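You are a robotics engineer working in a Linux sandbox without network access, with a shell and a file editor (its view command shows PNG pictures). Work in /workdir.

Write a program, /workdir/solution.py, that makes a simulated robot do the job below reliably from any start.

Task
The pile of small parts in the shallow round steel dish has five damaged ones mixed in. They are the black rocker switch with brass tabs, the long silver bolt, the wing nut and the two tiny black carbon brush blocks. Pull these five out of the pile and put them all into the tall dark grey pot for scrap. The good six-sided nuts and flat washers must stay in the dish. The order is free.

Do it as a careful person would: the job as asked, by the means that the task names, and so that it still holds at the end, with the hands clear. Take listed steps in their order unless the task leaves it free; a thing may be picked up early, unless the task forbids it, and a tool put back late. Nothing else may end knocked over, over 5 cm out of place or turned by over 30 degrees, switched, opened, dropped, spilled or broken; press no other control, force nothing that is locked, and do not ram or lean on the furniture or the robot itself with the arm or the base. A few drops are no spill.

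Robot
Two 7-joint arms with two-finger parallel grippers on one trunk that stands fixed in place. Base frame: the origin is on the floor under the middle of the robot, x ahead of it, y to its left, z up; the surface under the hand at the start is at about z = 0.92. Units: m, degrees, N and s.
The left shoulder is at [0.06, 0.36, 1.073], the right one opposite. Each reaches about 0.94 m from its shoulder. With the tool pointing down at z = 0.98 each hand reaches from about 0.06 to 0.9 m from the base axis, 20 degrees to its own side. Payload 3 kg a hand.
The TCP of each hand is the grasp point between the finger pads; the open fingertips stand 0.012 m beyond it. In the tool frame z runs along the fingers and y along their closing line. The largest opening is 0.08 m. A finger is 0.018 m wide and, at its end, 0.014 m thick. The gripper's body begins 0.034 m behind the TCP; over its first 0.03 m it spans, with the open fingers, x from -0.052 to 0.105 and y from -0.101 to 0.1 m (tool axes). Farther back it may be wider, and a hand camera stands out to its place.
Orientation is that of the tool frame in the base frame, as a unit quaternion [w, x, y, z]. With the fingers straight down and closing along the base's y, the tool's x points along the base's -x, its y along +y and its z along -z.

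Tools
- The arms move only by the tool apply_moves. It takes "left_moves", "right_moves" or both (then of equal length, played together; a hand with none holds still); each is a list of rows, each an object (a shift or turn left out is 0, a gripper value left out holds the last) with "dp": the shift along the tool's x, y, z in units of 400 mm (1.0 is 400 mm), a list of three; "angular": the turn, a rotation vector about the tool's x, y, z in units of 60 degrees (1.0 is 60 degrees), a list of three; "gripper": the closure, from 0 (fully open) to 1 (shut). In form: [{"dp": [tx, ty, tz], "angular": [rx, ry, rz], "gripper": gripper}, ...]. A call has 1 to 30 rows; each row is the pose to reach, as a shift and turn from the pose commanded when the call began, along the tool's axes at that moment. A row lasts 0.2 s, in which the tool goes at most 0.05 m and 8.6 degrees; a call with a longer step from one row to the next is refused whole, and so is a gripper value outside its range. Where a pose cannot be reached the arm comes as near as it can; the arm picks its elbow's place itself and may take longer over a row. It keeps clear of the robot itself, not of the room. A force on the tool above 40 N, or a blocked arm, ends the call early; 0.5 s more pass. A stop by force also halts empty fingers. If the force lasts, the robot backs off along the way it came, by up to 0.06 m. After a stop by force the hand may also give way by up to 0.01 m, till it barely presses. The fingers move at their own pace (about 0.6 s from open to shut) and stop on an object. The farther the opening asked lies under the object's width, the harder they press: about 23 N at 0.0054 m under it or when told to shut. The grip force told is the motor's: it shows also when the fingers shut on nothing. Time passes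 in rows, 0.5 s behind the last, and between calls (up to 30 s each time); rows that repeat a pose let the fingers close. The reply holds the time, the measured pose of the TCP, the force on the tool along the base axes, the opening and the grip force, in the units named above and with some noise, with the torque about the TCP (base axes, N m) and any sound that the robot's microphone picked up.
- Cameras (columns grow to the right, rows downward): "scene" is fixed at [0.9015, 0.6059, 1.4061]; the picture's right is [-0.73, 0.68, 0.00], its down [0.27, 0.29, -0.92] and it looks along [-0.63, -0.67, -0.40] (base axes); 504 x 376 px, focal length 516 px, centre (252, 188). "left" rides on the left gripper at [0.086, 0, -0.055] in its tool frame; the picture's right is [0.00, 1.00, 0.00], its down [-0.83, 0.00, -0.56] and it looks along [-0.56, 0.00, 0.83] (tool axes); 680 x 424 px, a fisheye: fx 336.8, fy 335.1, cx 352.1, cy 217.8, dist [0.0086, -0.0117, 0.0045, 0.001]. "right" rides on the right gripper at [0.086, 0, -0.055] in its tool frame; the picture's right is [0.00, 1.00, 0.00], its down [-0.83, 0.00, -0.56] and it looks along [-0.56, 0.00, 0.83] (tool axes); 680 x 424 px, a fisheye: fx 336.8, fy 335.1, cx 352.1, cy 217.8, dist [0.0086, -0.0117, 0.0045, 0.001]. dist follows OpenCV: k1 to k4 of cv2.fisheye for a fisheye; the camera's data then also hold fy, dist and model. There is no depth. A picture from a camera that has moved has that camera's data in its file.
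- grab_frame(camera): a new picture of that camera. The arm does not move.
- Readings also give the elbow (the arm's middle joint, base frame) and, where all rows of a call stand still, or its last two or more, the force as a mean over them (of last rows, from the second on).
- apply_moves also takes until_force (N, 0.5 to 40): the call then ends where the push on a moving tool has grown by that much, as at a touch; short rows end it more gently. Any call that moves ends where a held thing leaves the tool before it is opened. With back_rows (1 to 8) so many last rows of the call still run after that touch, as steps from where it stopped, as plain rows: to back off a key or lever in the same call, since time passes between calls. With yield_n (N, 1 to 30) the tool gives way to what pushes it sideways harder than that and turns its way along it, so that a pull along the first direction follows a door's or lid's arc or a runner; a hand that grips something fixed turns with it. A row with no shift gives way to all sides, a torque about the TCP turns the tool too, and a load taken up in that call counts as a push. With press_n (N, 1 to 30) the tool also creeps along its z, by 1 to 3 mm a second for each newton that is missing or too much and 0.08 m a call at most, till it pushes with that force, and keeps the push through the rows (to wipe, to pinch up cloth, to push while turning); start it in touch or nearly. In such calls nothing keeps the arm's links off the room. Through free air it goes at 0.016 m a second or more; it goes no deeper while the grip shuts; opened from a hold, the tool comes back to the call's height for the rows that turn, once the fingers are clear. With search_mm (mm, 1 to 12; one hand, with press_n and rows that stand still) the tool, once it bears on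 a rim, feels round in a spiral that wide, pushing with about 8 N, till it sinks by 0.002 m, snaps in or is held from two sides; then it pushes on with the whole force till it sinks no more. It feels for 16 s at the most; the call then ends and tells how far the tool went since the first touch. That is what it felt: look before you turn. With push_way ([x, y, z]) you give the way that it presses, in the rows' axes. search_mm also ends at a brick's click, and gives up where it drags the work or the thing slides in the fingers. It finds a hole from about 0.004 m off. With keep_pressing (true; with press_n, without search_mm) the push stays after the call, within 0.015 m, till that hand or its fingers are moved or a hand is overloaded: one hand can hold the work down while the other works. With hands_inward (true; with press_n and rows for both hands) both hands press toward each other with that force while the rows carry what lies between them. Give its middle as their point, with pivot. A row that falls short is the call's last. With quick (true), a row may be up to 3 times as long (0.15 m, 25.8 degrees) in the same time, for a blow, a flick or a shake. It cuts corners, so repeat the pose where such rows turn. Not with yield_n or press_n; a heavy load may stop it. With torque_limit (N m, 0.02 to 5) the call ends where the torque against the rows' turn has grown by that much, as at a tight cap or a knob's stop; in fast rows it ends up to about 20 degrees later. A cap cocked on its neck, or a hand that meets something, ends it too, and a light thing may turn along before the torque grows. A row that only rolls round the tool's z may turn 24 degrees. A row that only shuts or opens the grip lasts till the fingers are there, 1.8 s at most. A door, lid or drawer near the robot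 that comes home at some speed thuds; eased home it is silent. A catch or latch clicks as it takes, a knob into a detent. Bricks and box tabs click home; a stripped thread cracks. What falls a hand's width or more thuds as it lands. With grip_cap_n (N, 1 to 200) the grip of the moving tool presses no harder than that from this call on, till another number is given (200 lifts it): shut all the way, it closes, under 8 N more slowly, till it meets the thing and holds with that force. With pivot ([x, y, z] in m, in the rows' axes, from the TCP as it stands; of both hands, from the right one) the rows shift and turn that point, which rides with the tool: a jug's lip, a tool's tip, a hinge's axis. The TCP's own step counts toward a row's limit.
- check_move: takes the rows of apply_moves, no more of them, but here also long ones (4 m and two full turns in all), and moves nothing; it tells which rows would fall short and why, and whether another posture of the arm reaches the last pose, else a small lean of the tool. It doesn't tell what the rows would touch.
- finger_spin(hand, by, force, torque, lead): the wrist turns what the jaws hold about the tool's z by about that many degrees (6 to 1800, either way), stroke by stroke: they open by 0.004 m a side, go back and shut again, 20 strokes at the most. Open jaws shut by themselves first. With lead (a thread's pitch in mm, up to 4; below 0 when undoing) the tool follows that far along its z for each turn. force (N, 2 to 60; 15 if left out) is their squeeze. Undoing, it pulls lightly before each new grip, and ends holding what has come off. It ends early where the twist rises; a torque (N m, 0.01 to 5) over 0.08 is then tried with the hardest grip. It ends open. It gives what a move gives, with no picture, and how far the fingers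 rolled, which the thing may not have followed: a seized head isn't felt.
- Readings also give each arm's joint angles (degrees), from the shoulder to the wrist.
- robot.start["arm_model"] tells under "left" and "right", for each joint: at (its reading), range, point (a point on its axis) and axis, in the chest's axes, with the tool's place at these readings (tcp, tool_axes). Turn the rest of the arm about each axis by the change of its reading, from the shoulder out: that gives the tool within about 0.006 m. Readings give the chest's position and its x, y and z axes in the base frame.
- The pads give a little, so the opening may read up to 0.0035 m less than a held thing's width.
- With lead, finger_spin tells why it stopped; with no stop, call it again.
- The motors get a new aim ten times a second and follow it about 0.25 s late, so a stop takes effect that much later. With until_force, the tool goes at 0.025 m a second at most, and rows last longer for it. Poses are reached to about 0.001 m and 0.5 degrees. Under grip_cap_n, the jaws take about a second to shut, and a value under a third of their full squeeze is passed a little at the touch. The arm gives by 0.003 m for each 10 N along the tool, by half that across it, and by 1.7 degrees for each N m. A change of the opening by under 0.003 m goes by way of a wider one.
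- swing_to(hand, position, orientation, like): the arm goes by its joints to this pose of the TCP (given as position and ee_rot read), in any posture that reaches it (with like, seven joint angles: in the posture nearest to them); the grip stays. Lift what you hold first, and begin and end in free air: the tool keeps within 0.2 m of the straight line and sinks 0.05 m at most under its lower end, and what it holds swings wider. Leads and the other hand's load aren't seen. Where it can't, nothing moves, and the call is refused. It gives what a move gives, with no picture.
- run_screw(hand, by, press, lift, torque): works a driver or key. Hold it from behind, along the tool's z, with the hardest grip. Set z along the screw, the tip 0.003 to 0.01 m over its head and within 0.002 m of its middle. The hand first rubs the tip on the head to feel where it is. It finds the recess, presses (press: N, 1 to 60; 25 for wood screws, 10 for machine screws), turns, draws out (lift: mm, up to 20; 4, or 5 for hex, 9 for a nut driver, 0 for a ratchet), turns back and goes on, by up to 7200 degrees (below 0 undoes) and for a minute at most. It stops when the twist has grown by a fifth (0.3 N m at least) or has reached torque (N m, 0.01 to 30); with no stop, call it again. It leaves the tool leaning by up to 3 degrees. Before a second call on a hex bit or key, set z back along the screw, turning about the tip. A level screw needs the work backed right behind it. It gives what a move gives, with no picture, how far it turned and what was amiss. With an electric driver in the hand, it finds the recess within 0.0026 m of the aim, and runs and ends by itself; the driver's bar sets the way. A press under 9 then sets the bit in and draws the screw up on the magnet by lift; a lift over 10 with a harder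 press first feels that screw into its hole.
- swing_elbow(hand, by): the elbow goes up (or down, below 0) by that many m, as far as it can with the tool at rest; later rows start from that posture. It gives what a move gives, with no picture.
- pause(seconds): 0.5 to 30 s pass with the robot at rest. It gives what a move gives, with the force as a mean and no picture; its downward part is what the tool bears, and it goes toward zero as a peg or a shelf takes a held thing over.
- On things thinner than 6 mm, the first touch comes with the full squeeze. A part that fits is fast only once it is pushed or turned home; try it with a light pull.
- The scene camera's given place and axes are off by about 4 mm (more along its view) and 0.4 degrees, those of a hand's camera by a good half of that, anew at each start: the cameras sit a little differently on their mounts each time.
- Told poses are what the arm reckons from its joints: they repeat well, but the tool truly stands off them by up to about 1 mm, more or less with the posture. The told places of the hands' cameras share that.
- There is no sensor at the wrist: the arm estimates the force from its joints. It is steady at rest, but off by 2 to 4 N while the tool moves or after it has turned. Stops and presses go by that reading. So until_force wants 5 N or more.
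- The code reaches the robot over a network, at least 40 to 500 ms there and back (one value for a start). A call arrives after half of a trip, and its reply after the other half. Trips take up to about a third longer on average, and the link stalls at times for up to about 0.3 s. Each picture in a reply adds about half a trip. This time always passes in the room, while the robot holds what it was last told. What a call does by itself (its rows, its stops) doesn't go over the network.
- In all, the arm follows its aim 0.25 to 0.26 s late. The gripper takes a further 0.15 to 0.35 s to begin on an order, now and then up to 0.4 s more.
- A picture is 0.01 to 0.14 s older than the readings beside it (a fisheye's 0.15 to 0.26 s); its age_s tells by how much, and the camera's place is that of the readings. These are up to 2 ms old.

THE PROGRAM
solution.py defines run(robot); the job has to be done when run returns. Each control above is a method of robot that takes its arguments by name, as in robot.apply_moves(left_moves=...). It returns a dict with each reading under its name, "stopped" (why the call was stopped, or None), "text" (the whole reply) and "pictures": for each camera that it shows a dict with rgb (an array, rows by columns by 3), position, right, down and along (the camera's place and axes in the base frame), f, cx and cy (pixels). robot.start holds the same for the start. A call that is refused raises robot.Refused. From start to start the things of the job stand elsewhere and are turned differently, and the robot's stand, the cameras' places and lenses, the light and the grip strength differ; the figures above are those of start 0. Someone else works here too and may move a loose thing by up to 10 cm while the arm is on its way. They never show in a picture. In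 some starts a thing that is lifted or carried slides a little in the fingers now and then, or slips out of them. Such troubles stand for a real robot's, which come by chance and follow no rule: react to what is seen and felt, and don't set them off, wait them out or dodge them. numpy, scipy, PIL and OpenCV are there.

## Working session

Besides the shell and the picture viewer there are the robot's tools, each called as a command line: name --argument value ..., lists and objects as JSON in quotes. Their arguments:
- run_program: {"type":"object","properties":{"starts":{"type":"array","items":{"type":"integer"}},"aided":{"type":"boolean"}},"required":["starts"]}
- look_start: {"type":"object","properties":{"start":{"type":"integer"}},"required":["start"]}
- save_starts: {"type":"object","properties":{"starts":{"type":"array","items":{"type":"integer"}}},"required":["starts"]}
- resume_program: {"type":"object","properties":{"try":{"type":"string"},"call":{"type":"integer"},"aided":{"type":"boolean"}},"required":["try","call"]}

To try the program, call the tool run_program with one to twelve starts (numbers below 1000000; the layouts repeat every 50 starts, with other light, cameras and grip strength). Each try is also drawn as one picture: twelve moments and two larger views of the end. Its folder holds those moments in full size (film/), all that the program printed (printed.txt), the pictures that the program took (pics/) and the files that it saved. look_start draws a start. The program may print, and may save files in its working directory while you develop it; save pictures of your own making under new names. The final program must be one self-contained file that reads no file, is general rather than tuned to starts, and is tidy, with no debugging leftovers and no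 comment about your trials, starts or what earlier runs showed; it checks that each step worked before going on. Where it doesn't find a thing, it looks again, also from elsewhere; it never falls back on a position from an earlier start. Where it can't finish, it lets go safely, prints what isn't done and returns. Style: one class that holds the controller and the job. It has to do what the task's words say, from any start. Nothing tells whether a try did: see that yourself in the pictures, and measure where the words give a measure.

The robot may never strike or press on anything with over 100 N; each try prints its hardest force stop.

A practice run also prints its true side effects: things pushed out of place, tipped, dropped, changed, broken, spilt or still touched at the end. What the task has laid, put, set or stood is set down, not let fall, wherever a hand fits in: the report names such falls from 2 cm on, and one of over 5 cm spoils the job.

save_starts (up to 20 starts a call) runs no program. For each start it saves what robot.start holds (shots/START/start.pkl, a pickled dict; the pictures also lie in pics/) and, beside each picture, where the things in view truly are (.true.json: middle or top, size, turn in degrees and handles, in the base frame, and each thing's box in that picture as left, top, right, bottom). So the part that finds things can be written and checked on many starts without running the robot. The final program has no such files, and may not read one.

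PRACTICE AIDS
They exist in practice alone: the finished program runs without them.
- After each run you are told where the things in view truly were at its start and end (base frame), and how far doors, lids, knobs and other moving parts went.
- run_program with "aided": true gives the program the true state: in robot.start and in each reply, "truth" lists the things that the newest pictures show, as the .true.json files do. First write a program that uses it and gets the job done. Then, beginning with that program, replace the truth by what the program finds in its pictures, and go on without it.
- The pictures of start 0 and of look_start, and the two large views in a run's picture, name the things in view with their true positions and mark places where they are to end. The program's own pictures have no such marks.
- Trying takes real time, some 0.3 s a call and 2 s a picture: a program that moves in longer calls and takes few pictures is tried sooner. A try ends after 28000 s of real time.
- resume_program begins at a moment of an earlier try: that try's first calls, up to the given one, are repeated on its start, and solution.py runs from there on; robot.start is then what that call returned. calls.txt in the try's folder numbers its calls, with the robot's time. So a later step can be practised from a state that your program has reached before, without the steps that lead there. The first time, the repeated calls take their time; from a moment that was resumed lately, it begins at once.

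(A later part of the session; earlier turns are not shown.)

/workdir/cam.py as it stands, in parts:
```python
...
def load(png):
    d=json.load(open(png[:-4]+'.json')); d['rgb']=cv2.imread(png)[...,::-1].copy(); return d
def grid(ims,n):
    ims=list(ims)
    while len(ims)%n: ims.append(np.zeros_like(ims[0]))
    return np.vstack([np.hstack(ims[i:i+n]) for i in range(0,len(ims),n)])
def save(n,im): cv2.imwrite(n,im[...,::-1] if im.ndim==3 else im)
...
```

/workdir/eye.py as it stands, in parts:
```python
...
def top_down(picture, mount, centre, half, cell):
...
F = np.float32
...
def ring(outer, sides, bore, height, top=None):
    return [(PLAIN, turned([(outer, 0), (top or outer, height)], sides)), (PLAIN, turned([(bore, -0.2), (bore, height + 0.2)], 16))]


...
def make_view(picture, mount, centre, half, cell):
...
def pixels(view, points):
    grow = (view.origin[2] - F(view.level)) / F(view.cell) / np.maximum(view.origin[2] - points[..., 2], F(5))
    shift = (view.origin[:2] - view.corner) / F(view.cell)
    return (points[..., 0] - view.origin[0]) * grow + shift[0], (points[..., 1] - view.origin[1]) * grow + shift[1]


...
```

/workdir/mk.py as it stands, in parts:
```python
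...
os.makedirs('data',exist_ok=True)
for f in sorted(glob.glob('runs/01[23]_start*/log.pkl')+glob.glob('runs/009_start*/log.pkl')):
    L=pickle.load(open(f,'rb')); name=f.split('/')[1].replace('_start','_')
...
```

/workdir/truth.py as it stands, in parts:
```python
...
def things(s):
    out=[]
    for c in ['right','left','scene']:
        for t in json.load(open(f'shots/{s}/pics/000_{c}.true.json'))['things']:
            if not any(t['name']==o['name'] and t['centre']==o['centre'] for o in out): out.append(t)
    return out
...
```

View /workdir/start0/pics/000_scene.png

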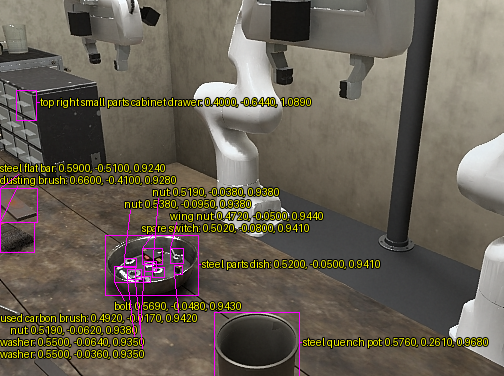

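View /workdir/start0/pics/000_left.png

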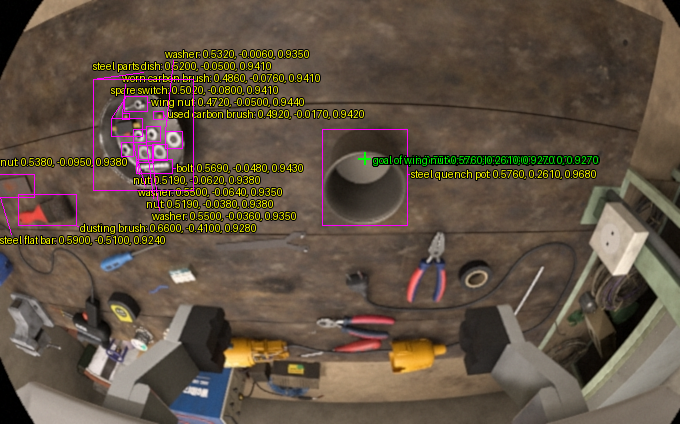

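```bash
cd /workdir; cat collect.py; cat cam.py; ls runs | tr '\n' ' '; python3 -c "
import numpy as np
np.set_printoptions(suppress=True,precision=3,linewidth=200)
L=np.load('layouts.npy'); print(L.shape); print(L.min(0)); print(L.max(0)); print(L[:3])"
```

```text
import numpy as np, pickle, time
from scipy.spatial.transform import Rotation as Rot
DOWN=np.array([[-1.,0,0],[0,1,0],[0,0,-1]])
def q2R(q): return Rot.from_quat([q[1],q[2],q[3],q[0]]).as_matrix()
def ori(yaw=0,pitch=0,roll=0):
    return Rot.from_euler('z',yaw,degrees=True).as_matrix()@DOWN@Rot.from_euler('y',pitch,degrees=True).as_matrix()@Rot.from_euler('x',roll,degrees=True).as_matrix()
class B:
    def __init__(s,robot):
        s.r=robot; s.last=robot.start; s.log=[]; s.loud=False; s.ref=np.array([0.52,-0.05,0.946])
        s.cmd={h:(np.array(robot.start[h+'_position']),q2R(robot.start[h+'_ee_rot'])) for h in ('left','right')}
    def go(s,h,p,R,g=None,step=0.04,ang=7,hold=0,**kw):
        p0,R0=s.cmd[h]; p=np.array(p,float)
        d=R0.T@(p-p0); w=Rot.from_matrix(R0.T@R).as_rotvec(degrees=True)
        n=int(max(1,np.ceil(np.linalg.norm(d)/step),np.ceil(np.linalg.norm(w)/ang)))
        rows=[]
        for i in list(range(1,n+1))+[n]*hold:
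            r={'dp':list(d*i/n/0.4),'angular':list(w*i/n/60)}
            if g is not None: r['gripper']=g
            rows.append(r)
        if len(rows)>30:
            s.go(h,(p0+p)/2,R0@Rot.from_rotvec(w/2,degrees=True).as_matrix(),g,step,ang,**kw); return s.go(h,p,R,g,step,ang,hold,**kw)
        s.last=s.r.apply_moves(**{h+'_moves':rows},**kw)
        pm=np.array(s.last[h+'_position']); Rm=q2R(s.last[h+'_ee_rot'])
        if s.loud: print('go',((pm-s.ref)*1000).round(1),'err',((pm-p)*1000).round(1),s.last['stopped'],'F',s.last[h+'_ft_force'],'op',s.last[h+'_opening'],s.last[h+'_grip_force'],[l for l in s.last['text'].split('\n') if 'sound' in l])
        s.cmd[h]=(pm,Rm)
        return s.last
    def snap(s,c):
        r=s.r.grab_frame(camera=c); s.log.append(r); return r
    def save(s,n='log.pkl'): pickle.dump(s.log,open(n,'wb'))
    def tru(s,cam='scene',names=('dish',),ref=(0.52,-0.05,0.934)):
        r=s.r.grab_frame(camera=cam)
        print('   ',' | '.join('%s %s %s %s'%(t['name'][:10],np.round((np.array(t['centre'])-ref)*1000).astype(int).tolist(),t.get('yaw',t.get('now')),t.get('tilt','')) for t in sorted(r['truth'],key=lambda t:t['name']) if any(n in t['name'] for n in names)))
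        return r
    def P(s,x,y,h): return s.ref+np.array([x,y,h])/1000+[0,0,0.0003]
    def drop(s,pot,R,op):
        p,_=s.cmd['left']; l=s.loud; s.loud=False
        s.go('left',[p[0],p[1],1.06],R); s.snap('left')
        s.go('left',[pot[0],pot[1],1.06],R)
        s.loud=True
        s.go('left',[pot[0],pot[1],0.984],R,step=0.02)
        s.tru('left',names=('bolt','wing','switch','carbon brush'))
        s.go('left',[pot[0],pot[1],0.984],R,g=1-op/80,hold=3)
        s.loud=False
        s.go('left',[pot[0],pot[1],1.06],R)
        s.go('left',[0.52,-0.05,1.06],R); s.loud=l
        s.tru('left',names=('nut','washer','dish','switch','carbon brush','bolt'))
    def pick(s,path,R,op,cap=None):
        s.loud=False
        s.go('left',s.P(path[0][0],path[0][1],60),R,g=1-op/80,hold=2)
        s.go('left',s.P(*path[0]),R,step=0.02); s.loud=True
        for q in path[1:]: s.go('left',s.P(*q),R,step=0.003,hold=1)
        s.snap('left')
        kw={'grip_cap_n':cap} if cap else {}
        s.go('left',s.P(*path[-1]),R,g=1,hold=4,**kw)
        s.snap('left')
        s.go('left',s.P(path[-1][0],path[-1][1],40),R,step=0.008)
def pm(h,w): return np.sqrt((62+0.33*h)**2-w*w)-14.3
def run(robot):
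    b=B(robot); rng=np.random.default_rng(int(abs(robot.start['pictures']['left']['position'][0]*1e6+robot.start['pictures']['scene']['position'][0]*1e5)))
    known={}
    def snap(cam,tag):
        r=robot.grab_frame(camera=cam); r['tag']=tag; r['state']={k:v for k,v in b.last.items() if k not in('truth','pictures')}; b.log.append(r)
        for t in r['truth']: known[t['name']]=t
        return r
    def at(key): return np.array([t for n,t in known.items() if key in n][0]['centre'])
    def turn(yaw0,yaw1,p):
        n=int(np.ceil(abs(yaw1-yaw0)/120)) or 1; p0=b.cmd['left'][0]
        for i in range(1,n+1): b.go('left',p0+(np.array(p)-p0)*i/n,ori(yaw0+(yaw1-yaw0)*i/n),ang=8.2)
        st['yaw']=yaw1
    st={'yaw':0}
    def survey(c,tag,z=1.04):
        az=np.degrees(np.arctan2(c[1]-.36,c[0]-.06)); ys=az+np.linspace(-190,85,6)
        if abs(ys[-1]-st['yaw'])<abs(ys[0]-st['yaw']): ys=ys[::-1]
        for y in ys: turn(st['yaw'],y,[c[0],c[1],z]); snap('left',tag)
    b.log.append({'tag':'start','pictures':robot.start['pictures'],'truth':robot.start['truth']})
    b.go('right',[0.33,-0.25,1.25],ori(0)); b.go('left',[0.33,0.25,1.25],ori(0))
    snap('right','over'); snap('left','over')
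    b.go('right',[0.3,-0.42,1.28],ori(0))
    d=at('dish'); b.go('left',[d[0],d[1],1.12],ori(0)); snap('left','mid'); d=at('dish')
    survey(d,'s0')
    grips={'bolt':(13,[(pm(h,11)+.4-6.5,-2,h) for h in (22,12,4.5)]),'used':(13,[(-28,31,20),(-28,31,3)]),'wing':(10,[(-(pm(h,19)+.4-5),10,h) for h in (24,16,9)]),
           'switch':(23,[(-18,-10.5,20),(-18,-10.5,8.7)]),'worn':(14,[(-32,-25,20),(-32,-25,2.5)])}
    mode=rng.choice(['dish','bench'],p=[.65,.35]); order=['bolt','used','wing','switch','worn']
    stash=[]
    for k,name in enumerate(order):
        op,path=grips[name]; d=at('dish'); b.ref=np.array([d[0],d[1],0.946]); R=ori(-90)
        b.go('left',b.cmd['left'][0],b.cmd['left'][1],g=1-op/80,hold=3)
        turn(st['yaw'],-90,b.P(path[0][0],path[0][1],55)); snap('left','hover')
        b.go('left',b.P(*path[0]),R,step=0.02)
        for q in path[1:]: b.go('left',b.P(*q),R,step=0.004,until_force=10)
        b.go('left',b.cmd['left'][0],R,g=1,hold=4)
        b.go('left',b.P(path[-1][0],path[-1][1],55),R,step=0.01); snap('left','held')
        pot=at('pot'); u=(pot-d)[:2]; L=np.linalg.norm(u); u/=L
        if mode=='bench':
            v=np.array([-u[1],u[0]]); q=d[:2]+u*rng.uniform(0.07,max(0.1,L-0.06))+v*rng.uniform(-.03,.03)
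            if np.linalg.norm(q-pot[:2])<0.075: q=d[:2]+np.array([-0.11,rng.uniform(-.05,.03)])
        else:
            a=rng.uniform(-1.6,1.6) if k<4 else rng.uniform(-3.1,3.1); q=d[:2]+rng.uniform(0.01,0.055)*np.array([np.cos(a),np.sin(a)])
        z=rng.uniform(1.035,1.06); b.go('left',[*b.cmd['left'][0][:2],z],R)
        turn(-90,-90+rng.uniform(-70,70),[q[0],q[1],z])
        b.go('left',b.cmd['left'][0],b.cmd['left'][1],g=0,hold=3)
        if mode=='bench':
            if k in(1,4): survey(q,'bench%d'%k,1.06)
        elif k>0: survey(at('dish'),'s%d'%k)
    pot=at('pot'); b.go('left',[*b.cmd['left'][0][:2],1.1],b.cmd['left'][1]); turn(st['yaw'],-30,[pot[0],pot[1],1.1]); snap('left','pot')
    print(mode); b.save()
import numpy as np, cv2, pickle, json, glob
class Cam:
    def __init__(s,p):
        s.rgb=p['rgb']; s.o=np.array(p['position'],float); s.R=np.array([p['right'],p['down'],p['along']],float)
        s.fx=p['f']; s.fy=p.get('fy',p['f']); s.cx=p['cx']; s.cy=p['cy']; s.k=p.get('dist') if p.get('model')=='fisheye' else None
    def proj(s,P):
        q=(np.asarray(P)-s.o)@s.R.T
        if s.k is None: return np.stack([s.fx*q[...,0]/q[...,2]+s.cx,s.fy*q[...,1]/q[...,2]+s.cy],-1)
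        r=np.hypot(q[...,0],q[...,1])+1e-12; t=np.arctan2(r,q[...,2]); t2=t*t; k=s.k
        d=t*(1+t2*(k[0]+t2*(k[1]+t2*(k[2]+t2*k[3]))))/r
        return np.stack([s.fx*d*q[...,0]+s.cx,s.fy*d*q[...,1]+s.cy],-1)
    def ray(s,uv):
        uv=np.asarray(uv,float); x=(uv[...,0]-s.cx)/s.fx; y=(uv[...,1]-s.cy)/s.fy
        if s.k is None: v=np.stack([x,y,np.ones_like(x)],-1)
        else:
            d=np.hypot(x,y)+1e-12; t=d.copy(); k=s.k
            for _ in range(6): t2=t*t; t=d/(1+t2*(k[0]+t2*(k[1]+t2*(k[2]+t2*k[3]))))
            v=np.stack([x/d*np.sin(t),y/d*np.sin(t),np.cos(t)],-1)
        v=v@s.R; return v/np.linalg.norm(v,axis=-1,keepdims=True)
    def ortho(s,c,z,half,res):
        n=int(2*half/res); a=(np.arange(n)-n/2+.5)*res
        X,Y=np.meshgrid(c[0]+a,c[1]+a,indexing='ij')
        uv=s.proj(np.stack([X,Y,np.full_like(X,z)],-1)).astype(np.float32)
        return cv2.remap(s.rgb,uv[...,0],uv[...,1],cv2.INTER_CUBIC)
def load(png):
    d=json.load(open(png[:-4]+'.json')); d['rgb']=cv2.imread(png)[...,::-1].copy(); return d
def grid(ims,n):
    ims=list(ims)
    while len(ims)%n: ims.append(np.zeros_like(ims[0]))
    return np.vstack([np.hstack(ims[i:i+n]) for i in range(0,len(ims),n)])
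def save(n,im): cv2.imwrite(n,im[...,::-1] if im.ndim==3 else im)
def plane(c,o,u,v,hu,hv,res,gridmm=10):
    a=(np.arange(int(2*hu/res))+.5)*res-hu; b=(np.arange(int(2*hv/res))+.5)*res-hv
    P=np.array(o)+a[None,:,None]*np.array(u)+b[:,None,None]*np.array(v)
    uv=c.proj(P).astype(np.float32); im=cv2.remap(c.rgb,uv[...,0],uv[...,1],cv2.INTER_CUBIC)
    if gridmm:
        st=int(round(gridmm/1000/res))
        im[::st,::6]=(0,255,0); im[::6,::st]=(0,255,0)
    return im
004_start0 005_start0 006_start0 007_start0 008_start0 009_start1 009_start10 009_start12 009_start2 009_start3 009_start5 009_start6 009_start8 010_start0 011_start2 011_start7 012_start13 012_start14 012_start15 012_start16 012_start17 012_start18 013_start19 013_start21 013_start22 014_start22 015_start18 016_start18 (38, 9)
[ 0.     0.47  -0.2    0.297  0.059  0.546  0.26   0.485  0.484]
[49.     0.62   0.     0.666  0.426  0.792  0.632  0.584  0.908]
[[ 0.     0.52  -0.05   0.576  0.261  0.616  0.525  0.555  0.807]
 [ 1.     0.52  -0.05   0.35   0.255  0.616  0.308  0.555  0.68 ]
 [ 2.     0.47  -0.05   0.466  0.315  0.58   0.408  0.514  0.788]]
```

```bash
cd /workdir; ls runs/013_start22 runs/009_start1 | head -30; python3 - <<'E'
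import pickle,numpy as np
L=pickle.load(open('runs/009_start1/log.pkl','rb'))
print([(r['tag'],list(r['pictures'].keys())[0][0], np.round(np.array(r['state']['left_position'])*1000).astype(int).tolist() if 'state' in r else None) for r in L if r['tag'][0]!='s'][:14])
S=pickle.load(open('shots/3/start.pkl','rb')); print([k for k in S.keys()]); print(S['pictures']['left'].keys())
E
ls shots/3 shots/3/pics 2>/dev/null; cat truth.py
```

```text
runs/009_start1:
calls.txt
film
film.png
log.pkl
notes.txt
pics
printed.txt
solution.py

runs/013_start22:
calls.txt
film
film.png
log.pkl
pics
printed.txt
solution.py
[('over', 'l', [470, 80, 1250]), ('mid', 'l', [520, -51, 1150]), ('pre', 'l', [519, -50, 1040]), ('hover', 'l', [568, -52, 1016]), ('held', 'l', [562, -52, 1060]), ('pot', 'l', [351, 184, 1080]), ('pot2', 'l', [343, 250, 1060]), ('in', 'l', [343, 250, 984]), ('after', 'l', [344, 251, 1060]), ('pre', 'l', [521, -50, 1040]), ('hover', 'l', [493, -20, 1017]), ('held', 'l', [492, -19, 1060]), ('pot', 'l', [346, 184, 1080]), ('pot2', 'l', [346, 253, 1060])]
['stopped', 'text', 'clock', 'left_position', 'left_ee_rot', 'left_ft_force', 'left_torque', 'left_opening', 'left_grip_force', 'left_joint angles', 'left_elbow', 'right_position', 'right_ee_rot', 'right_ft_force', 'right_torque', 'right_opening', 'right_grip_force', 'right_joint angles', 'right_elbow', 'chest position', 'chest axes', 'pictures', 'arm_model']
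dict_keys(['position', 'right', 'down', 'along', 'f', 'cx', 'cy', 'fy', 'dist', 'model', 'age_s', 'rgb'])
shots/3:
pics
start.pkl

shots/3/pics:
000_left.json
000_left.png
000_left.true.json
000_right.json
000_right.png
000_right.true.json
000_scene.json
000_scene.png
000_scene.true.json
import json,glob,sys,pickle
def things(s):
    out=[]
    for c in ['right','left','scene']:
        for t in json.load(open(f'shots/{s}/pics/000_{c}.true.json'))['things']:
            if not any(t['name']==o['name'] and t['centre']==o['centre'] for o in out): out.append(t)
    return out
if __name__=='__main__':
  for s in sys.argv[1:]:
    d=pickle.load(open(f'shots/{s}/start.pkl','rb'))
    print('==',s,d['left_position'],d['right_position'],d['chest position'],d['chest axes'][0], d['pictures']['scene']['position'])
    for t in sorted(things(s),key=lambda t:t['name']):
        print('  ',t['name'],t['centre'],t.get('size'),t.get('yaw'),t.get('tilt'),t.get('foot_top_z'))
```

```bash
cd /workdir; cat runs/009_start1/notes.txt | cut -c1-300 | head -20; cat runs/009_start1/calls.txt | cut -c1-220 | sed -n '20,34p'; python3 - <<'E'
from truth import things
import numpy as np
from collections import defaultdict
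D=defaultdict(list)
for s in range(50):
    T=things(s); d=[t for t in T if 'dish' in t['name']]
    if not d: continue
    d=np.array(d[0]['centre'])
    for t in T:
        c=np.array(t['centre'])
        D[t['name']].append([*(c-d)[:2]*1000,c[2]*1000,np.linalg.norm((c-d)[:2])*1000,t.get('yaw') or 0])
np.set_printoptions(suppress=True,precision=0,linewidth=200)
for k,v in D.items():
    v=np.array(v,float); print(k,len(v),v.min(0),v.max(0))
E
```

```text
q -200 [11.3, 15.7, 33.2, 105.6, -9.6, 61.6, -151.8]
q -110 [19.9, 14.3, 23.6, 105.9, -6.5, 61.1, -63.8]
q -20 [27.8, 13.6, 15.1, 105.9, -4.1, 60.8, 24.4]
q 70 [35.3, 13.4, 7.0, 105.7, -2.1, 61.0, 113.1]
bolt open 0.0083 0.0083 rel [  2.   5. -10.] 89.0 1
used carbon brush open 0.0051 0.0051 rel [-0.  3. -6.] 90.0 0
wing nut open 0.0022 0.0022 rel [ -0. -10. -11.] 91.0 1
t 130.9 MOVED worn carbon brush [0.486, -0.076, 0.941] -> [0.488, -0.094, 0.939] 111.0 58
spare switch open 0.0166 0.0166 rel [ -0. -20. -14.] 91.0 0
t 144.2 MOVED steel quench pot [0.348, 0.258, 0.968] -> [0.348, 0.265, 0.968] -1.0 0
odd worn carbon brush [-32. -44.  -7.] {'name': 'worn carbon brush', 'centre': [0.488, -0.094, 0.939], 'size': [0.014, 0.006, 0.015], 'yaw': 111.0, 'tilt': 58, 'foot_top_z': [0.928, 0.949]}
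t 191.7 MOVED steel parts dish [0.52, -0.05, 0.941] -> [0.534, -0.033, 0.941] 95.0 0
worn carbon brush open 0.0 0.0 rel [ 157. -344.  -44.] 111.0 58
in pot [True, True, True, True, np.False_]
20 36.7 s apply_moves
21 39.1 s apply_moves
22 40.8 s apply_moves
23 42.2 s apply_moves
24 42.6 s grab_frame
25 46.3 s apply_moves
26 46.7 s grab_frame
27 48.2 s apply_moves
28 48.6 s grab_frame
29 50.0 s apply_moves
30 51.7 s apply_moves
31 52.2 s grab_frame
32 54.3 s apply_moves
33 55.7 s apply_moves
34 56.1 s grab_frame
spare switch 38 [-18. -30. 941.  35.  90.] [-18. -30. 941.  35.  90.]
steel quench pot 38 [-174.   59.  968.  152. -171.] [151. 426. 968. 428. 178.]
bolt 38 [ 49.   2. 943.  49.  88.] [ 49.   2. 943.  49.  88.]
worn carbon brush 38 [-34. -27. 941.  43.  91.] [-34. -26. 941.  43.  91.]
used carbon brush 38 [-28.  33. 942.  43.  90.] [-28.  33. 942.  43.  90.]
wing nut 38 [-48.   0. 944.  48.  90.] [-48.   0. 944.  48.  90.]
nut 103 [ -1. -45. 938.  12.  90.] [ 18.  12. 938.  48.  90.]
washer 102 [ 12. -14. 935.  33.  90.] [ 30.  44. 935.  46.  90.]
steel parts dish 38 [  0.   0. 941.   0.  90.] [  0.   0. 941.   0.  90.]
dusting brush 23 [ 140. -360.  928.  386.   98.] [ 140. -360.  928.  386.   98.]
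top right small parts cabinet drawer 2 [-120. -594. 1089.  606.    0.] [-120. -594. 1089.  606.    0.]
steel flat bar 5 [  70. -460.  924.  465.   90.] [  70. -460.  924.  465.   90.]
spare switch rocker 34 [ -8. -31. 941.  31.   0.] [ -7. -30. 941.  32.   0.]
pin spanner 20 [211. 143. 924. 255.  96.] [211. 143. 924. 255.  96.]
grinder plug 17 [290. 309. 933. 424. 110.] [290. 309. 933. 424. 110.]
combination pliers handle 9 [277. 416. 929. 500.   0.] [277. 416. 929. 500.   0.]
combination pliers 3 [262. 444. 929. 516.  -2.] [262. 444. 929. 516.  -2.]
insulating tape 1 [280. 520. 929. 591.  90.] [280. 520. 929. 591.  90.]
flat screwdriver 18 [ 238. -133.  930.  273.  -70.] [ 239. -133.  930.  274.  -70.]
brush box flap 1 [280. -25. 936. 281.   0.] [280. -25. 936. 281.   0.]
```

```bash
cd /workdir; cat > ring.py <<'E'
from eye import *
CIRCLES = {'dish': [(63.3, 934), (74.5, 961)], 'pot': [(47.8, 1015), (42.0, 1015)]}

def find_round(kind, pictures, mount, centre, reach):
    """Middle of the dish or the pot near centre, and how well each picture bears it out."""
    angle = np.arange(60) * np.pi / 30
    rim = np.array([[r * np.cos(a), r * np.sin(a), z] for r, z in CIRCLES[kind] for a in angle], F)
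    facing = np.tile(np.exp(-2j * angle), 2).astype(np.complex64)
    best = np.array([*centre[:2], 0], F)
    for cell, step, span in ((1.5, 3, reach), (0.6, 0.6, 5)):
        views = [make_view(p, mount, best + [0, 0, rim[:, 2].mean()], span + 100, cell) for p in pictures]
        ticks = np.arange(-span, span + step / 2, step, dtype=F)
        spots = best + np.stack(np.meshgrid(ticks, ticks, [F(0)]), -1).reshape(-1, 3)
        scores, shares = [], []
        for view in views:
            size = len(view.edge)
            u, v = (np.rint(a).astype(np.int32).clip(0, size - 1) for a in pixels(view, spots[:, None] + rim))
            scores.append(-(view.maps[1][0][u * size + v] * facing).real.mean(1))
            shares.append(view.seen[u, v].mean(1))
        scores, shares = np.array(scores), np.array(shares)
        total = scores.sum(0) / np.maximum(shares.sum(0), 0.6)
        best = spots[total.argmax()]
    weight = (total - 0.85 * total.max()).clip(0) + 1e-9
    return weight @ spots[:, :2] / weight.sum(), total.max(), (scores / shares.clip(0.2))[:, total.argmax()], shares[:, total.argmax()]
E
cat > t1.py <<'E'
from ring import *
import pickle,glob,time
from truth import things
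np.set_printoptions(suppress=True,precision=2,linewidth=200)
cv2.setNumThreads(1)
for s in range(0,50,2):
    S=pickle.load(open(f'shots/{s}/start.pkl','rb')); T=things(s); o=[]
    for k in('dish','pot'):
        tr=[np.array(t['centre'][:2])*1000 for t in T if k in t['name']]
        t=time.time()
        c,sc,per,sh=find_round(k,[S['pictures'][h] for h in('left','right')],np.zeros(6),[500,100],400)
        o.append('%s %s err %s sc %.2f %s %s %.1fs'%(k,c.round(),(c-tr[0]).round(1) if tr else None,sc,per,sh,time.time()-t))
    print(s,' | '.join(o))
E
export OMP_NUM_THREADS=1 OPENBLAS_NUM_THREADS=1; python3 t1.py
```

```text
0 dish [516. -51.] err [-4.  -1.3] sc 0.31 [0.13 0.49] [1. 1.] 1.8s | pot [574. 257.] err [-2.2 -4.4] sc 0.31 [0.26 0.4 ] [1.   0.57] 1.4s
2 dish [466. -50.] err [-4.3 -0.4] sc 0.41 [0.22 0.56] [0.77 1.  ] 1.4s | pot [466. 308.] err [-0.3 -7. ] sc 0.31 [ 0.31 -0.  ] [0.75 0.  ] 1.3s
4 dish [471. -52.] err [ 0.9 -2.1] sc 0.32 [0.3  0.34] [0.57 1.  ] 1.2s | pot [480. 100.] err [-1.9 -2.7] sc 0.32 [0.36 0.3 ] [0.42 1.  ] 1.5s
6 dish [ 467. -100.] err [-2.8 -0.2] sc 0.36 [0.24 0.48] [1. 1.] 1.5s | pot [493. 116.] err [-1.5 -3.4] sc 0.25 [0.21 0.28] [1. 1.] 1.6s
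8 dish [520.  -2.] err [ 0.3 -1.6] sc 0.34 [0.22 0.46] [1. 1.] 1.6s | pot [434. 415.] err [-1.  -2.9] sc 0.35 [ 0.35 -0.  ] [1. 0.] 1.8s
10 dish [468.   3.] err [-1.6  3.2] sc 0.42 [0.26 0.51] [0.52 1.  ] 1.7s | pot [362. 316.] err [-0.5 -1.8] sc 0.35 [-0.    0.46] [0.   0.45] 1.7s
12 dish [ 518. -101.] err None sc 0.32 [0.08 0.46] [0.6 1. ] 1.6s | pot [446. 155.] err [-1.2 -5.7] sc 0.30 [-0.    0.44] [0.   0.42] 1.7s
14 dish [ 471. -103.] err [ 0.6 -2.8] sc 0.32 [0.07 0.47] [0.64 1.  ] 1.8s | pot [571. 157.] err [-1.5 -7.1] sc 0.22 [0.16 0.28] [1. 1.] 1.5s
16 dish [467. -53.] err None sc 0.34 [0.15 0.44] [0.51 1.  ] 1.6s | pot [528. 155.] err [-4.4 -4. ] sc 0.32 [0.31 0.33] [0.6 1. ] 1.6s
18 dish [469. -51.] err [-1.3 -0.7] sc 0.33 [0.21 0.45] [1. 1.] 1.7s | pot [618. 250.] err [-2.7 -1.8] sc 0.26 [0.32 0.17] [1.   0.68] 1.7s
20 dish [474. -54.] err [ 4.1 -3.5] sc 0.35 [0.08 0.53] [0.65 1.  ] 1.6s | pot [ 717. -244.] err [ 418.1 -501.6] sc 0.17 [0.21 0.06] [1.   0.35] 1.8s
22 dish [470. -50.] err None sc 0.36 [0.51 0.17] [1.   0.75] 1.8s | pot [698. 407.] err [369.5 276.1] sc 0.20 [ 0.2 -0. ] [1. 0.] 1.7s
24 dish [ 467. -102.] err None sc 0.35 [0.3  0.39] [0.58 0.78] 1.5s | pot [513. 234.] err [-3.7 -1. ] sc 0.36 [ 0.36 -0.  ] [0.7 0. ] 1.4s
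26 dish [474. -55.] err None sc 0.35 [0.25 0.48] [0.6  0.48] 1.6s | pot [478. 335.] err [ 0.8 -3.9] sc 0.25 [ 0.44 -0.  ] [0.34 0.  ] 1.5s
28 dish [469.   4.] err None sc 0.42 [0.41 0.44] [1.   0.42] 1.5s | pot [422. 216.] err [-1.7  2.5] sc 0.36 [ 0.36 -0.  ] [1. 0.] 1.6s
30 dish [471. -54.] err [ 0.7 -4. ] sc 0.37 [0.23 0.49] [0.67 0.77] 1.6s | pot [527. 251.] err [-1.7 -5.9] sc 0.25 [0.19 0.34] [0.93 0.61] 1.6s
32 dish [519. -54.] err [-1.4 -4.4] sc 0.39 [0.37 0.41] [1.   0.82] 1.5s | pot [528.  99.] err [-1.8 -3. ] sc 0.34 [0.46 0.23] [1. 1.] 1.6s
34 dish [472. -52.] err [ 1.6 -2. ] sc 0.33 [0.15 0.59] [1.   0.72] 1.4s | pot [497. 169.] err [ 0.7 -2. ] sc 0.30 [0.17 0.42] [1. 1.] 1.5s
36 dish [ 470. -101.] err [ 0.5 -1.4] sc 0.38 [0.51 0.21] [1.   0.75] 1.5s | pot [698. 347.] err [379.4 274.1] sc 0.18 [ 0.18 -0.  ] [1. 0.] 1.6s
38 dish [469.  -3.] err [-1.2 -3.4] sc 0.42 [0.29 0.58] [1.   0.85] 1.5s | pot [410. 378.] err [ 0.5 -3.6] sc 0.40 [ 0.4 -0. ] [1. 0.] 1.3s
40 dish [472. -51.] err None sc 0.33 [0.37 0.24] [0.95 0.39] 1.7s | pot [715. 429.] err [367.7  73.5] sc 0.17 [ 0.17 -0.  ] [1. 0.] 1.9s
42 dish [466.  -2.] err [-3.6 -2.1] sc 0.49 [0.33 0.58] [0.53 1.  ] 1.7s | pot [415. 275.] err [-3.5 -2.1] sc 0.46 [-0.    0.46] [0. 1.] 1.4s
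44 dish [519. -53.] err [-1.1 -3.2] sc 0.32 [0.25 0.37] [0.69 1.  ] 1.7s | pot [566. 159.] err [-2.4 -1.4] sc 0.29 [0.47 0.13] [0.83 1.  ] 1.7s
46 dish [470. -54.] err None sc 0.41 [0.31 0.53] [0.69 0.59] 1.5s | pot [713. 420.] err [372.2 113.1] sc 0.17 [0.23 0.02] [1.   0.38] 1.4s
48 dish [469.  -5.] err [-1.3 -4.8] sc 0.37 [0.11 0.53] [0.59 1.  ] 1.6s | pot [475. 289.] err [-0.9 -6.5] sc 0.31 [0.33 0.3 ] [0.33 1.  ] 1.7s
```

```bash
cd /workdir; cat > t2.py <<'E'
from ring import *
import pickle,glob,time
from cam import grid,save
np.set_printoptions(suppress=True,precision=2,linewidth=200)
cv2.setNumThreads(1)
ims=[]
for f in sorted(glob.glob('runs/009_start*/log.pkl')):
    L=pickle.load(open(f,'rb')); name=f.split('/')[1].replace('_start','_')
    m=pickle.load(open(glob.glob(f'data/{name}_0*')[0],'rb'))['mount']
    o=[]
    for r in [r for r in L if r['tag'] in('pot2',)][:4]:
        tr=[np.array(t['centre'][:2])*1000 for t in r['truth'] if 'pot' in t['name']]
        if not tr: continue
        p=r['pictures']['left']
        c,sc,per,sh=find_round('pot',[p],m,tr[0]+[20,30],100)
        o.append('err %s sc %.2f %.2f'%((c-tr[0]).round(1),sc,sh[0]))
    im=top_down(p,m,[*tr[0],1015],70,0.35)[0].clip(0,255).astype(np.uint8)
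    for rr in(42,47.8):
        for a in np.arange(0,6.28,.2): cv2.circle(im,(int(200+rr/.35*np.cos(a)),int(200+rr/.35*np.sin(a))),1,(0,255,0),-1)
    ims.append(im)
    print(name,' | '.join(o))
save('v/a.png',grid(ims,4))
E
export OMP_NUM_THREADS=1 OPENBLAS_NUM_THREADS=1; python3 t2.py
```

```text
009_1 err [-1.8 -3.1] sc 0.45 0.69 | err [-0.8 -2.3] sc 0.44 0.72 | err [ 0.5 -0.3] sc 0.48 0.85 | err [ 0.2 -0.2] sc 0.37 0.97
009_12 err [-1.5 -2.5] sc 0.42 0.72 | err [-0.7 -1.1] sc 0.42 0.73 | err [ 0.4 -0. ] sc 0.49 0.93 | err [-0.8  2.3] sc 0.39 0.78
009_2 err [-0.5 -2.2] sc 0.36 0.82 | err [ 0.3 -2.5] sc 0.41 0.78 | err [ 0.4 -1.1] sc 0.43 0.96 | err [-0.2 -0.7] sc 0.34 1.00
009_3 err [-1.9 -2.8] sc 0.40 0.71 | err [-0. -1.] sc 0.47 0.72 | err [ 0.3 -0.7] sc 0.46 0.87 | err [ 0.2 -1. ] sc 0.38 1.00
009_5 err [-2.1 -2.1] sc 0.41 0.71 | err [ 0.6 -0. ] sc 0.45 0.73 | err [ 0.6 -0.7] sc 0.46 0.90 | err [ 0.8 -0.5] sc 0.31 1.00
009_6 err [-0.7 -1.8] sc 0.39 0.70 | err [-0.9 -2.2] sc 0.38 0.72 | err [0.6 0.1] sc 0.43 0.85 | err [ 0.2 -0.5] sc 0.39 1.00
009_8 err [-0.4  3.7] sc 0.38 0.77 | err [-1.1  3.2] sc 0.33 0.78 | err [-1.5  1.4] sc 0.39 0.78 | err [-0.9  2. ] sc 0.32 0.77
```

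View /workdir/v/a.png

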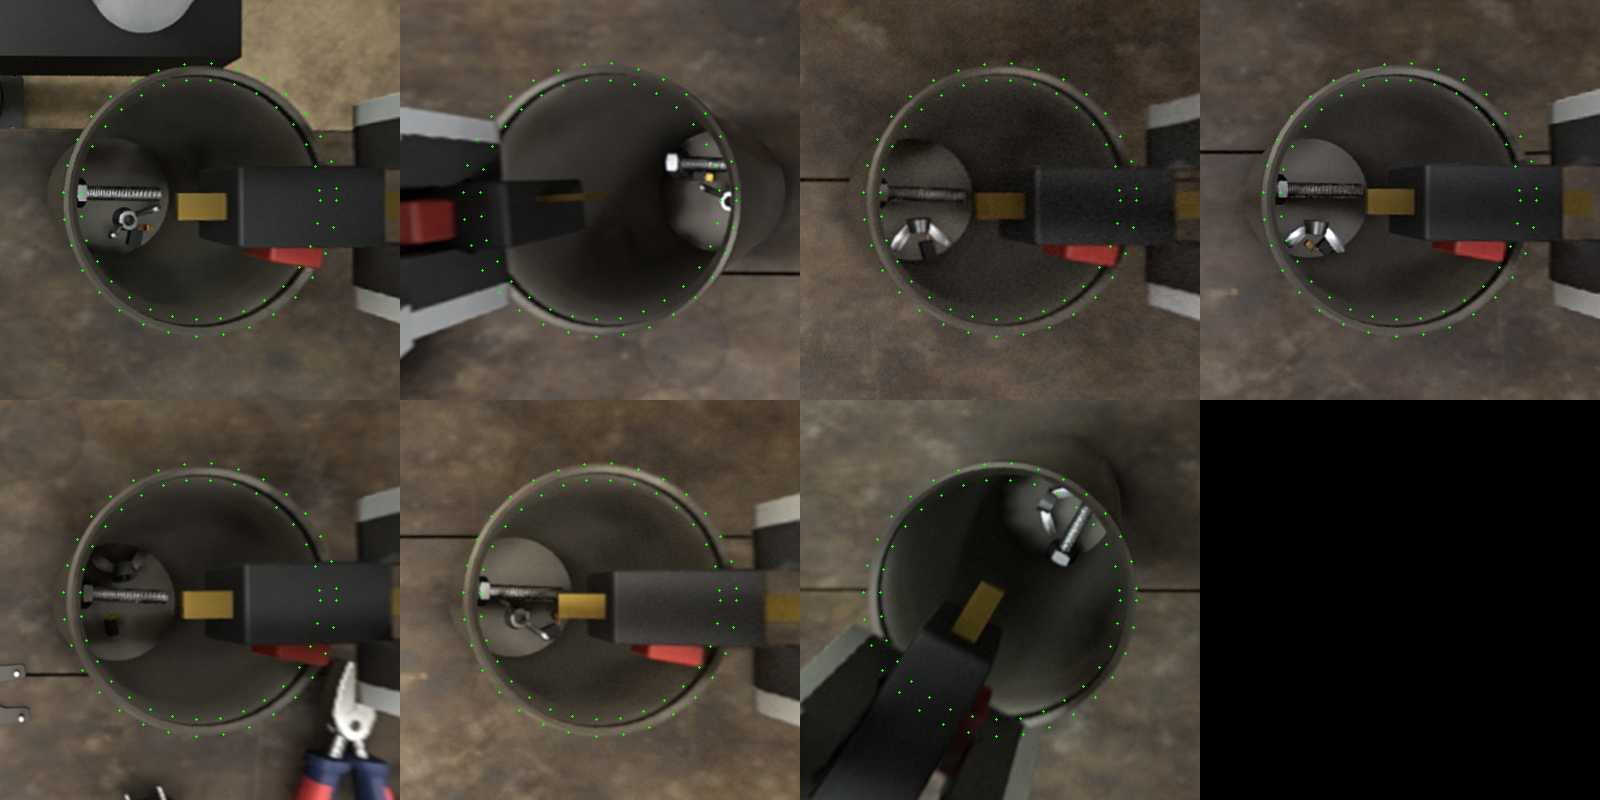

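```bash
cd /workdir; cat > t3.py <<'E'
from ring import *
import ring
import pickle,glob,time
np.set_printoptions(suppress=True,precision=2,linewidth=200)
cv2.setNumThreads(1)
S=[]
for f in sorted(glob.glob('runs/009_start*/log.pkl')):
    L=pickle.load(open(f,'rb')); name=f.split('/')[1].replace('_start','_')
    m=pickle.load(open(glob.glob(f'data/{name}_0*')[0],'rb'))['mount']
    for r in [r for r in L if r['tag'] in('pot2','pot','after')]:
        tr=[np.array(t['centre'][:2])*1000 for t in r['truth'] if 'pot' in t['name']]
        if tr: S.append((name,r['tag'],r['pictures']['left'],m,tr[0]))
rs=np.arange(40,51,.5); prof=0
a=np.arange(120)*np.pi/60
for name,tag,p,m,c in S:
    v=make_view(p,m,[*c,1015],70,0.4)
    u=np.rint((70+rs[:,None]*np.cos(a))/.4).astype(int); w=np.rint((70+rs[:,None]*np.sin(a))/.4).astype(int)
    prof=prof-(v.edge[u,w]*np.exp(-2j*a)).real.mean(1)
print(dict(zip(rs.tolist(),(prof/len(S)).round(2).tolist())))
for circ in ([(46.7,1015),(44,1015)],[(47,1014),(44,1014)],[(47,1013),(44.2,1013)]):
  ring.CIRCLES['pot']=circ
  E=[]
  for name,tag,p,m,c in S[::3]:
    e,sc,per,sh=find_round('pot',[p],m,c+[10,13],30); E.append([*(e-c),sc])
  E=np.array(E); print(circ,len(E),E.mean(0),E.std(0),np.abs(E).max(0),E[:,2].min())
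E
export OMP_NUM_THREADS=1 OPENBLAS_NUM_THREADS=1; python3 t3.py
```

```text
{40.0: 0.01, 40.5: 0.02, 41.0: 0.02, 41.5: 0.03, 42.0: 0.04, 42.5: 0.05, 43.0: 0.06, 43.5: 0.06, 44.0: 0.08, 44.5: 0.09, 45.0: 0.07, 45.5: 0.05, 46.0: 0.09, 46.5: 0.1, 47.0: 0.07, 47.5: 0.07, 48.0: 0.1, 48.5: 0.06, 49.0: 0.03, 49.5: 0.01, 50.0: 0.0, 50.5: 0.0}
[(46.7, 1015), (44, 1015)] 34 [ 0.24 -2.26  0.46] [1.05 2.46 0.11] [ 3.08 15.14  0.62] 0.15797105928262076
[(47, 1014), (44, 1014)] 34 [ 0.3  -1.33  0.45] [0.91 2.25 0.11] [ 2.37 13.52  0.6 ] 0.14722271511952084
[(47, 1013), (44.2, 1013)] 34 [ 0.29 -0.25  0.46] [0.81 0.69 0.1 ] [1.77 2.24 0.59] 0.2566675593455633
```

```bash
cd /workdir; cat > t3.py <<'E'
from ring import *
import ring
import pickle,glob,time
np.set_printoptions(suppress=True,precision=2,linewidth=200)
cv2.setNumThreads(1)
S=[]
for f in sorted(glob.glob('runs/009_start*/log.pkl')+glob.glob('runs/01[23]_start*/log.pkl')):
    L=pickle.load(open(f,'rb')); name=f.split('/')[1].replace('_start','_')
    m=pickle.load(open(glob.glob(f'data/{name}_0*')[0],'rb'))['mount']
    for r in [r for r in L if r['tag'] in('pot2','pot','after','over')]:
        tr=[np.array(t['centre'][:2])*1000 for t in r['truth'] if 'pot' in t['name']]
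        if tr and 'left' in r['pictures']: S.append((name,r['tag'],r['pictures']['left'],m,tr[0]))
rs=np.arange(40,51,.5)
a=np.arange(120)*np.pi/60
for z in(1011,1012,1013,1014):
  prof=0
  for name,tag,p,m,c in S[::2]:
    v=make_view(p,m,[*c,z],70,0.4)
    u=np.rint((70+rs[:,None]*np.cos(a))/.4).astype(int); w=np.rint((70+rs[:,None]*np.sin(a))/.4).astype(int)
    prof=prof-(v.edge[u,w]*np.exp(-2j*a)).real.mean(1)
  print(z,(prof/len(S)*200).round().astype(int))
print('    ',rs)
for circ in ([(47.3,1013),(44.3,1013)],[(47.7,1012),(44.4,1013)],[(47.7,1012),(44.4,1012)]):
  ring.CIRCLES['pot']=circ
  E=[]
  for name,tag,p,m,c in S[::2]:
    e,sc,per,sh=find_round('pot',[p],m,c+[10,13],30); E.append([*(e-c),sc])
    if sc<.3 or np.abs(e-c).max()>2.5: print('   ',name,tag,e-c,sc,sh)
  E=np.array(E); print(circ,len(E),E.mean(0),E.std(0),np.abs(E).max(0),E[:,2].min())
E
export OMP_NUM_THREADS=1 OPENBLAS_NUM_THREADS=1; python3 t3.py
```

```text
1011 [ 1  2  2  2  4  5  5  5  4  8 11 13 11 12 12 10  7  5  4  3  3  2]
1012 [ 1  2  2  2  3  5  5  5  7 10 11 13 12 11 10 10  7  6  4  3  2  1]
1013 [ 1  1  2  3  3  4  6  8  8  9 12 13 11  7  7 11 11  6  3  1  1  0]
1014 [ 2  2  2  3  4  6  6  8  7 11 12 10  9  7  6 12 11  5  2  1  0  0]
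     [40.  40.5 41.  41.5 42.  42.5 43.  43.5 44.  44.5 45.  45.5 46.  46.5 47.  47.5 48.  48.5 49.  49.5 50.  50.5]
    009_1 pot [ 0.58 -0.61] 0.2580260237058004 [0.4]
    009_3 pot [ 0.7  -0.07] 0.28722571829954785 [0.41]
    009_3 after [13.34 -3.09] 0.06109563586039421 [0.97]
[(47.3, 1013), (44.3, 1013)] 64 [ 0.03 -0.12  0.53] [1.83 0.81 0.1 ] [13.34  3.09  0.65] 0.06109563586039421
    009_1 pot [ 0.05 -0.06] 0.1966289927562078 [0.4]
    009_12 pot [1.36 3.05] 0.4192625482877096 [0.4]
    009_2 pot [ 0.61 -0.22] 0.28122733036677044 [0.45]
    009_3 pot [0.81 0.39] 0.22393497327963513 [0.41]
    009_3 after [-2.94  0.98] 0.07212158706453112 [0.9]
[(47.7, 1012), (44.4, 1013)] 64 [-0.2   0.21  0.51] [0.81 0.78 0.11] [2.94 3.05 0.63] 0.07212158706453112
    009_1 pot [0.24 0.59] 0.23417867720127106 [0.4]
    009_12 pot [1.33 3.58] 0.5044157306353252 [0.42]
    009_3 pot [0.62 1.13] 0.26516554256280267 [0.41]
    009_3 after [-2.24 -0.44] 0.06883096153085883 [0.92]
[(47.7, 1012), (44.4, 1012)] 64 [-0.07  0.43  0.51] [0.8  0.9  0.09] [2.24 3.58 0.61] 0.06883096153085883
```

```bash
cd /workdir; cat runs/009_start3/notes.txt | cut -c1-200 | tail -8; cat > t4.py <<'E'
from ring import *
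import pickle,glob,time
from cam import grid,save
ims=[]
for f in ['runs/012_start13/log.pkl','runs/012_start15/log.pkl','runs/013_start21/log.pkl']:
    L=pickle.load(open(f,'rb'))
    for r in [r for r in L if r['tag']=='held']:
        p=r['pictures']['left']
        ims.append(cv2.resize(p['rgb'][244:424,252:452],None,fx=1.5,fy=1.5,interpolation=cv2.INTER_CUBIC))
save('v/a.png',grid(ims,5))
E
python3 t4.py
```

```text
t 162.9 STOP stopped in row 4 (left hand): the force on the tool passed its limit at 48 N (the readings are from after the stop); the commanded pose is now the measured one [0.4992, -0.1209, 1.0073] 0
stops so far: 8, the hardest at 57 N
stopped in row 4 (left hand): the force on the tool passed its limit at 48 N (the readings are from after the stop); the commanded pose is now the measured one
t 162.9 MOVED steel quench pot [0.486, -0.085, 0.989] -> [0.457, -0.092, 0.987] 131.0 9
t 162.9 MOVED bolt [0.505, -0.089, 0.959] -> [0.462, -0.086, 0.952] -62.0 9
t 162.9 MOVED steel parts dish [0.521, -0.105, 0.952] -> [0.472, -0.079, 0.941] 151.0 0
lost worn carbon brush {'name': 'worn carbon brush', 'centre': [0.473, -0.103, 0.938], 'size': [0.014, 0.006, 0.015], 'yaw': 171.0, 'tilt': 58, 'foot_top_z': [0.928, 0.949]}
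in pot [True, True, True, True, True]
```

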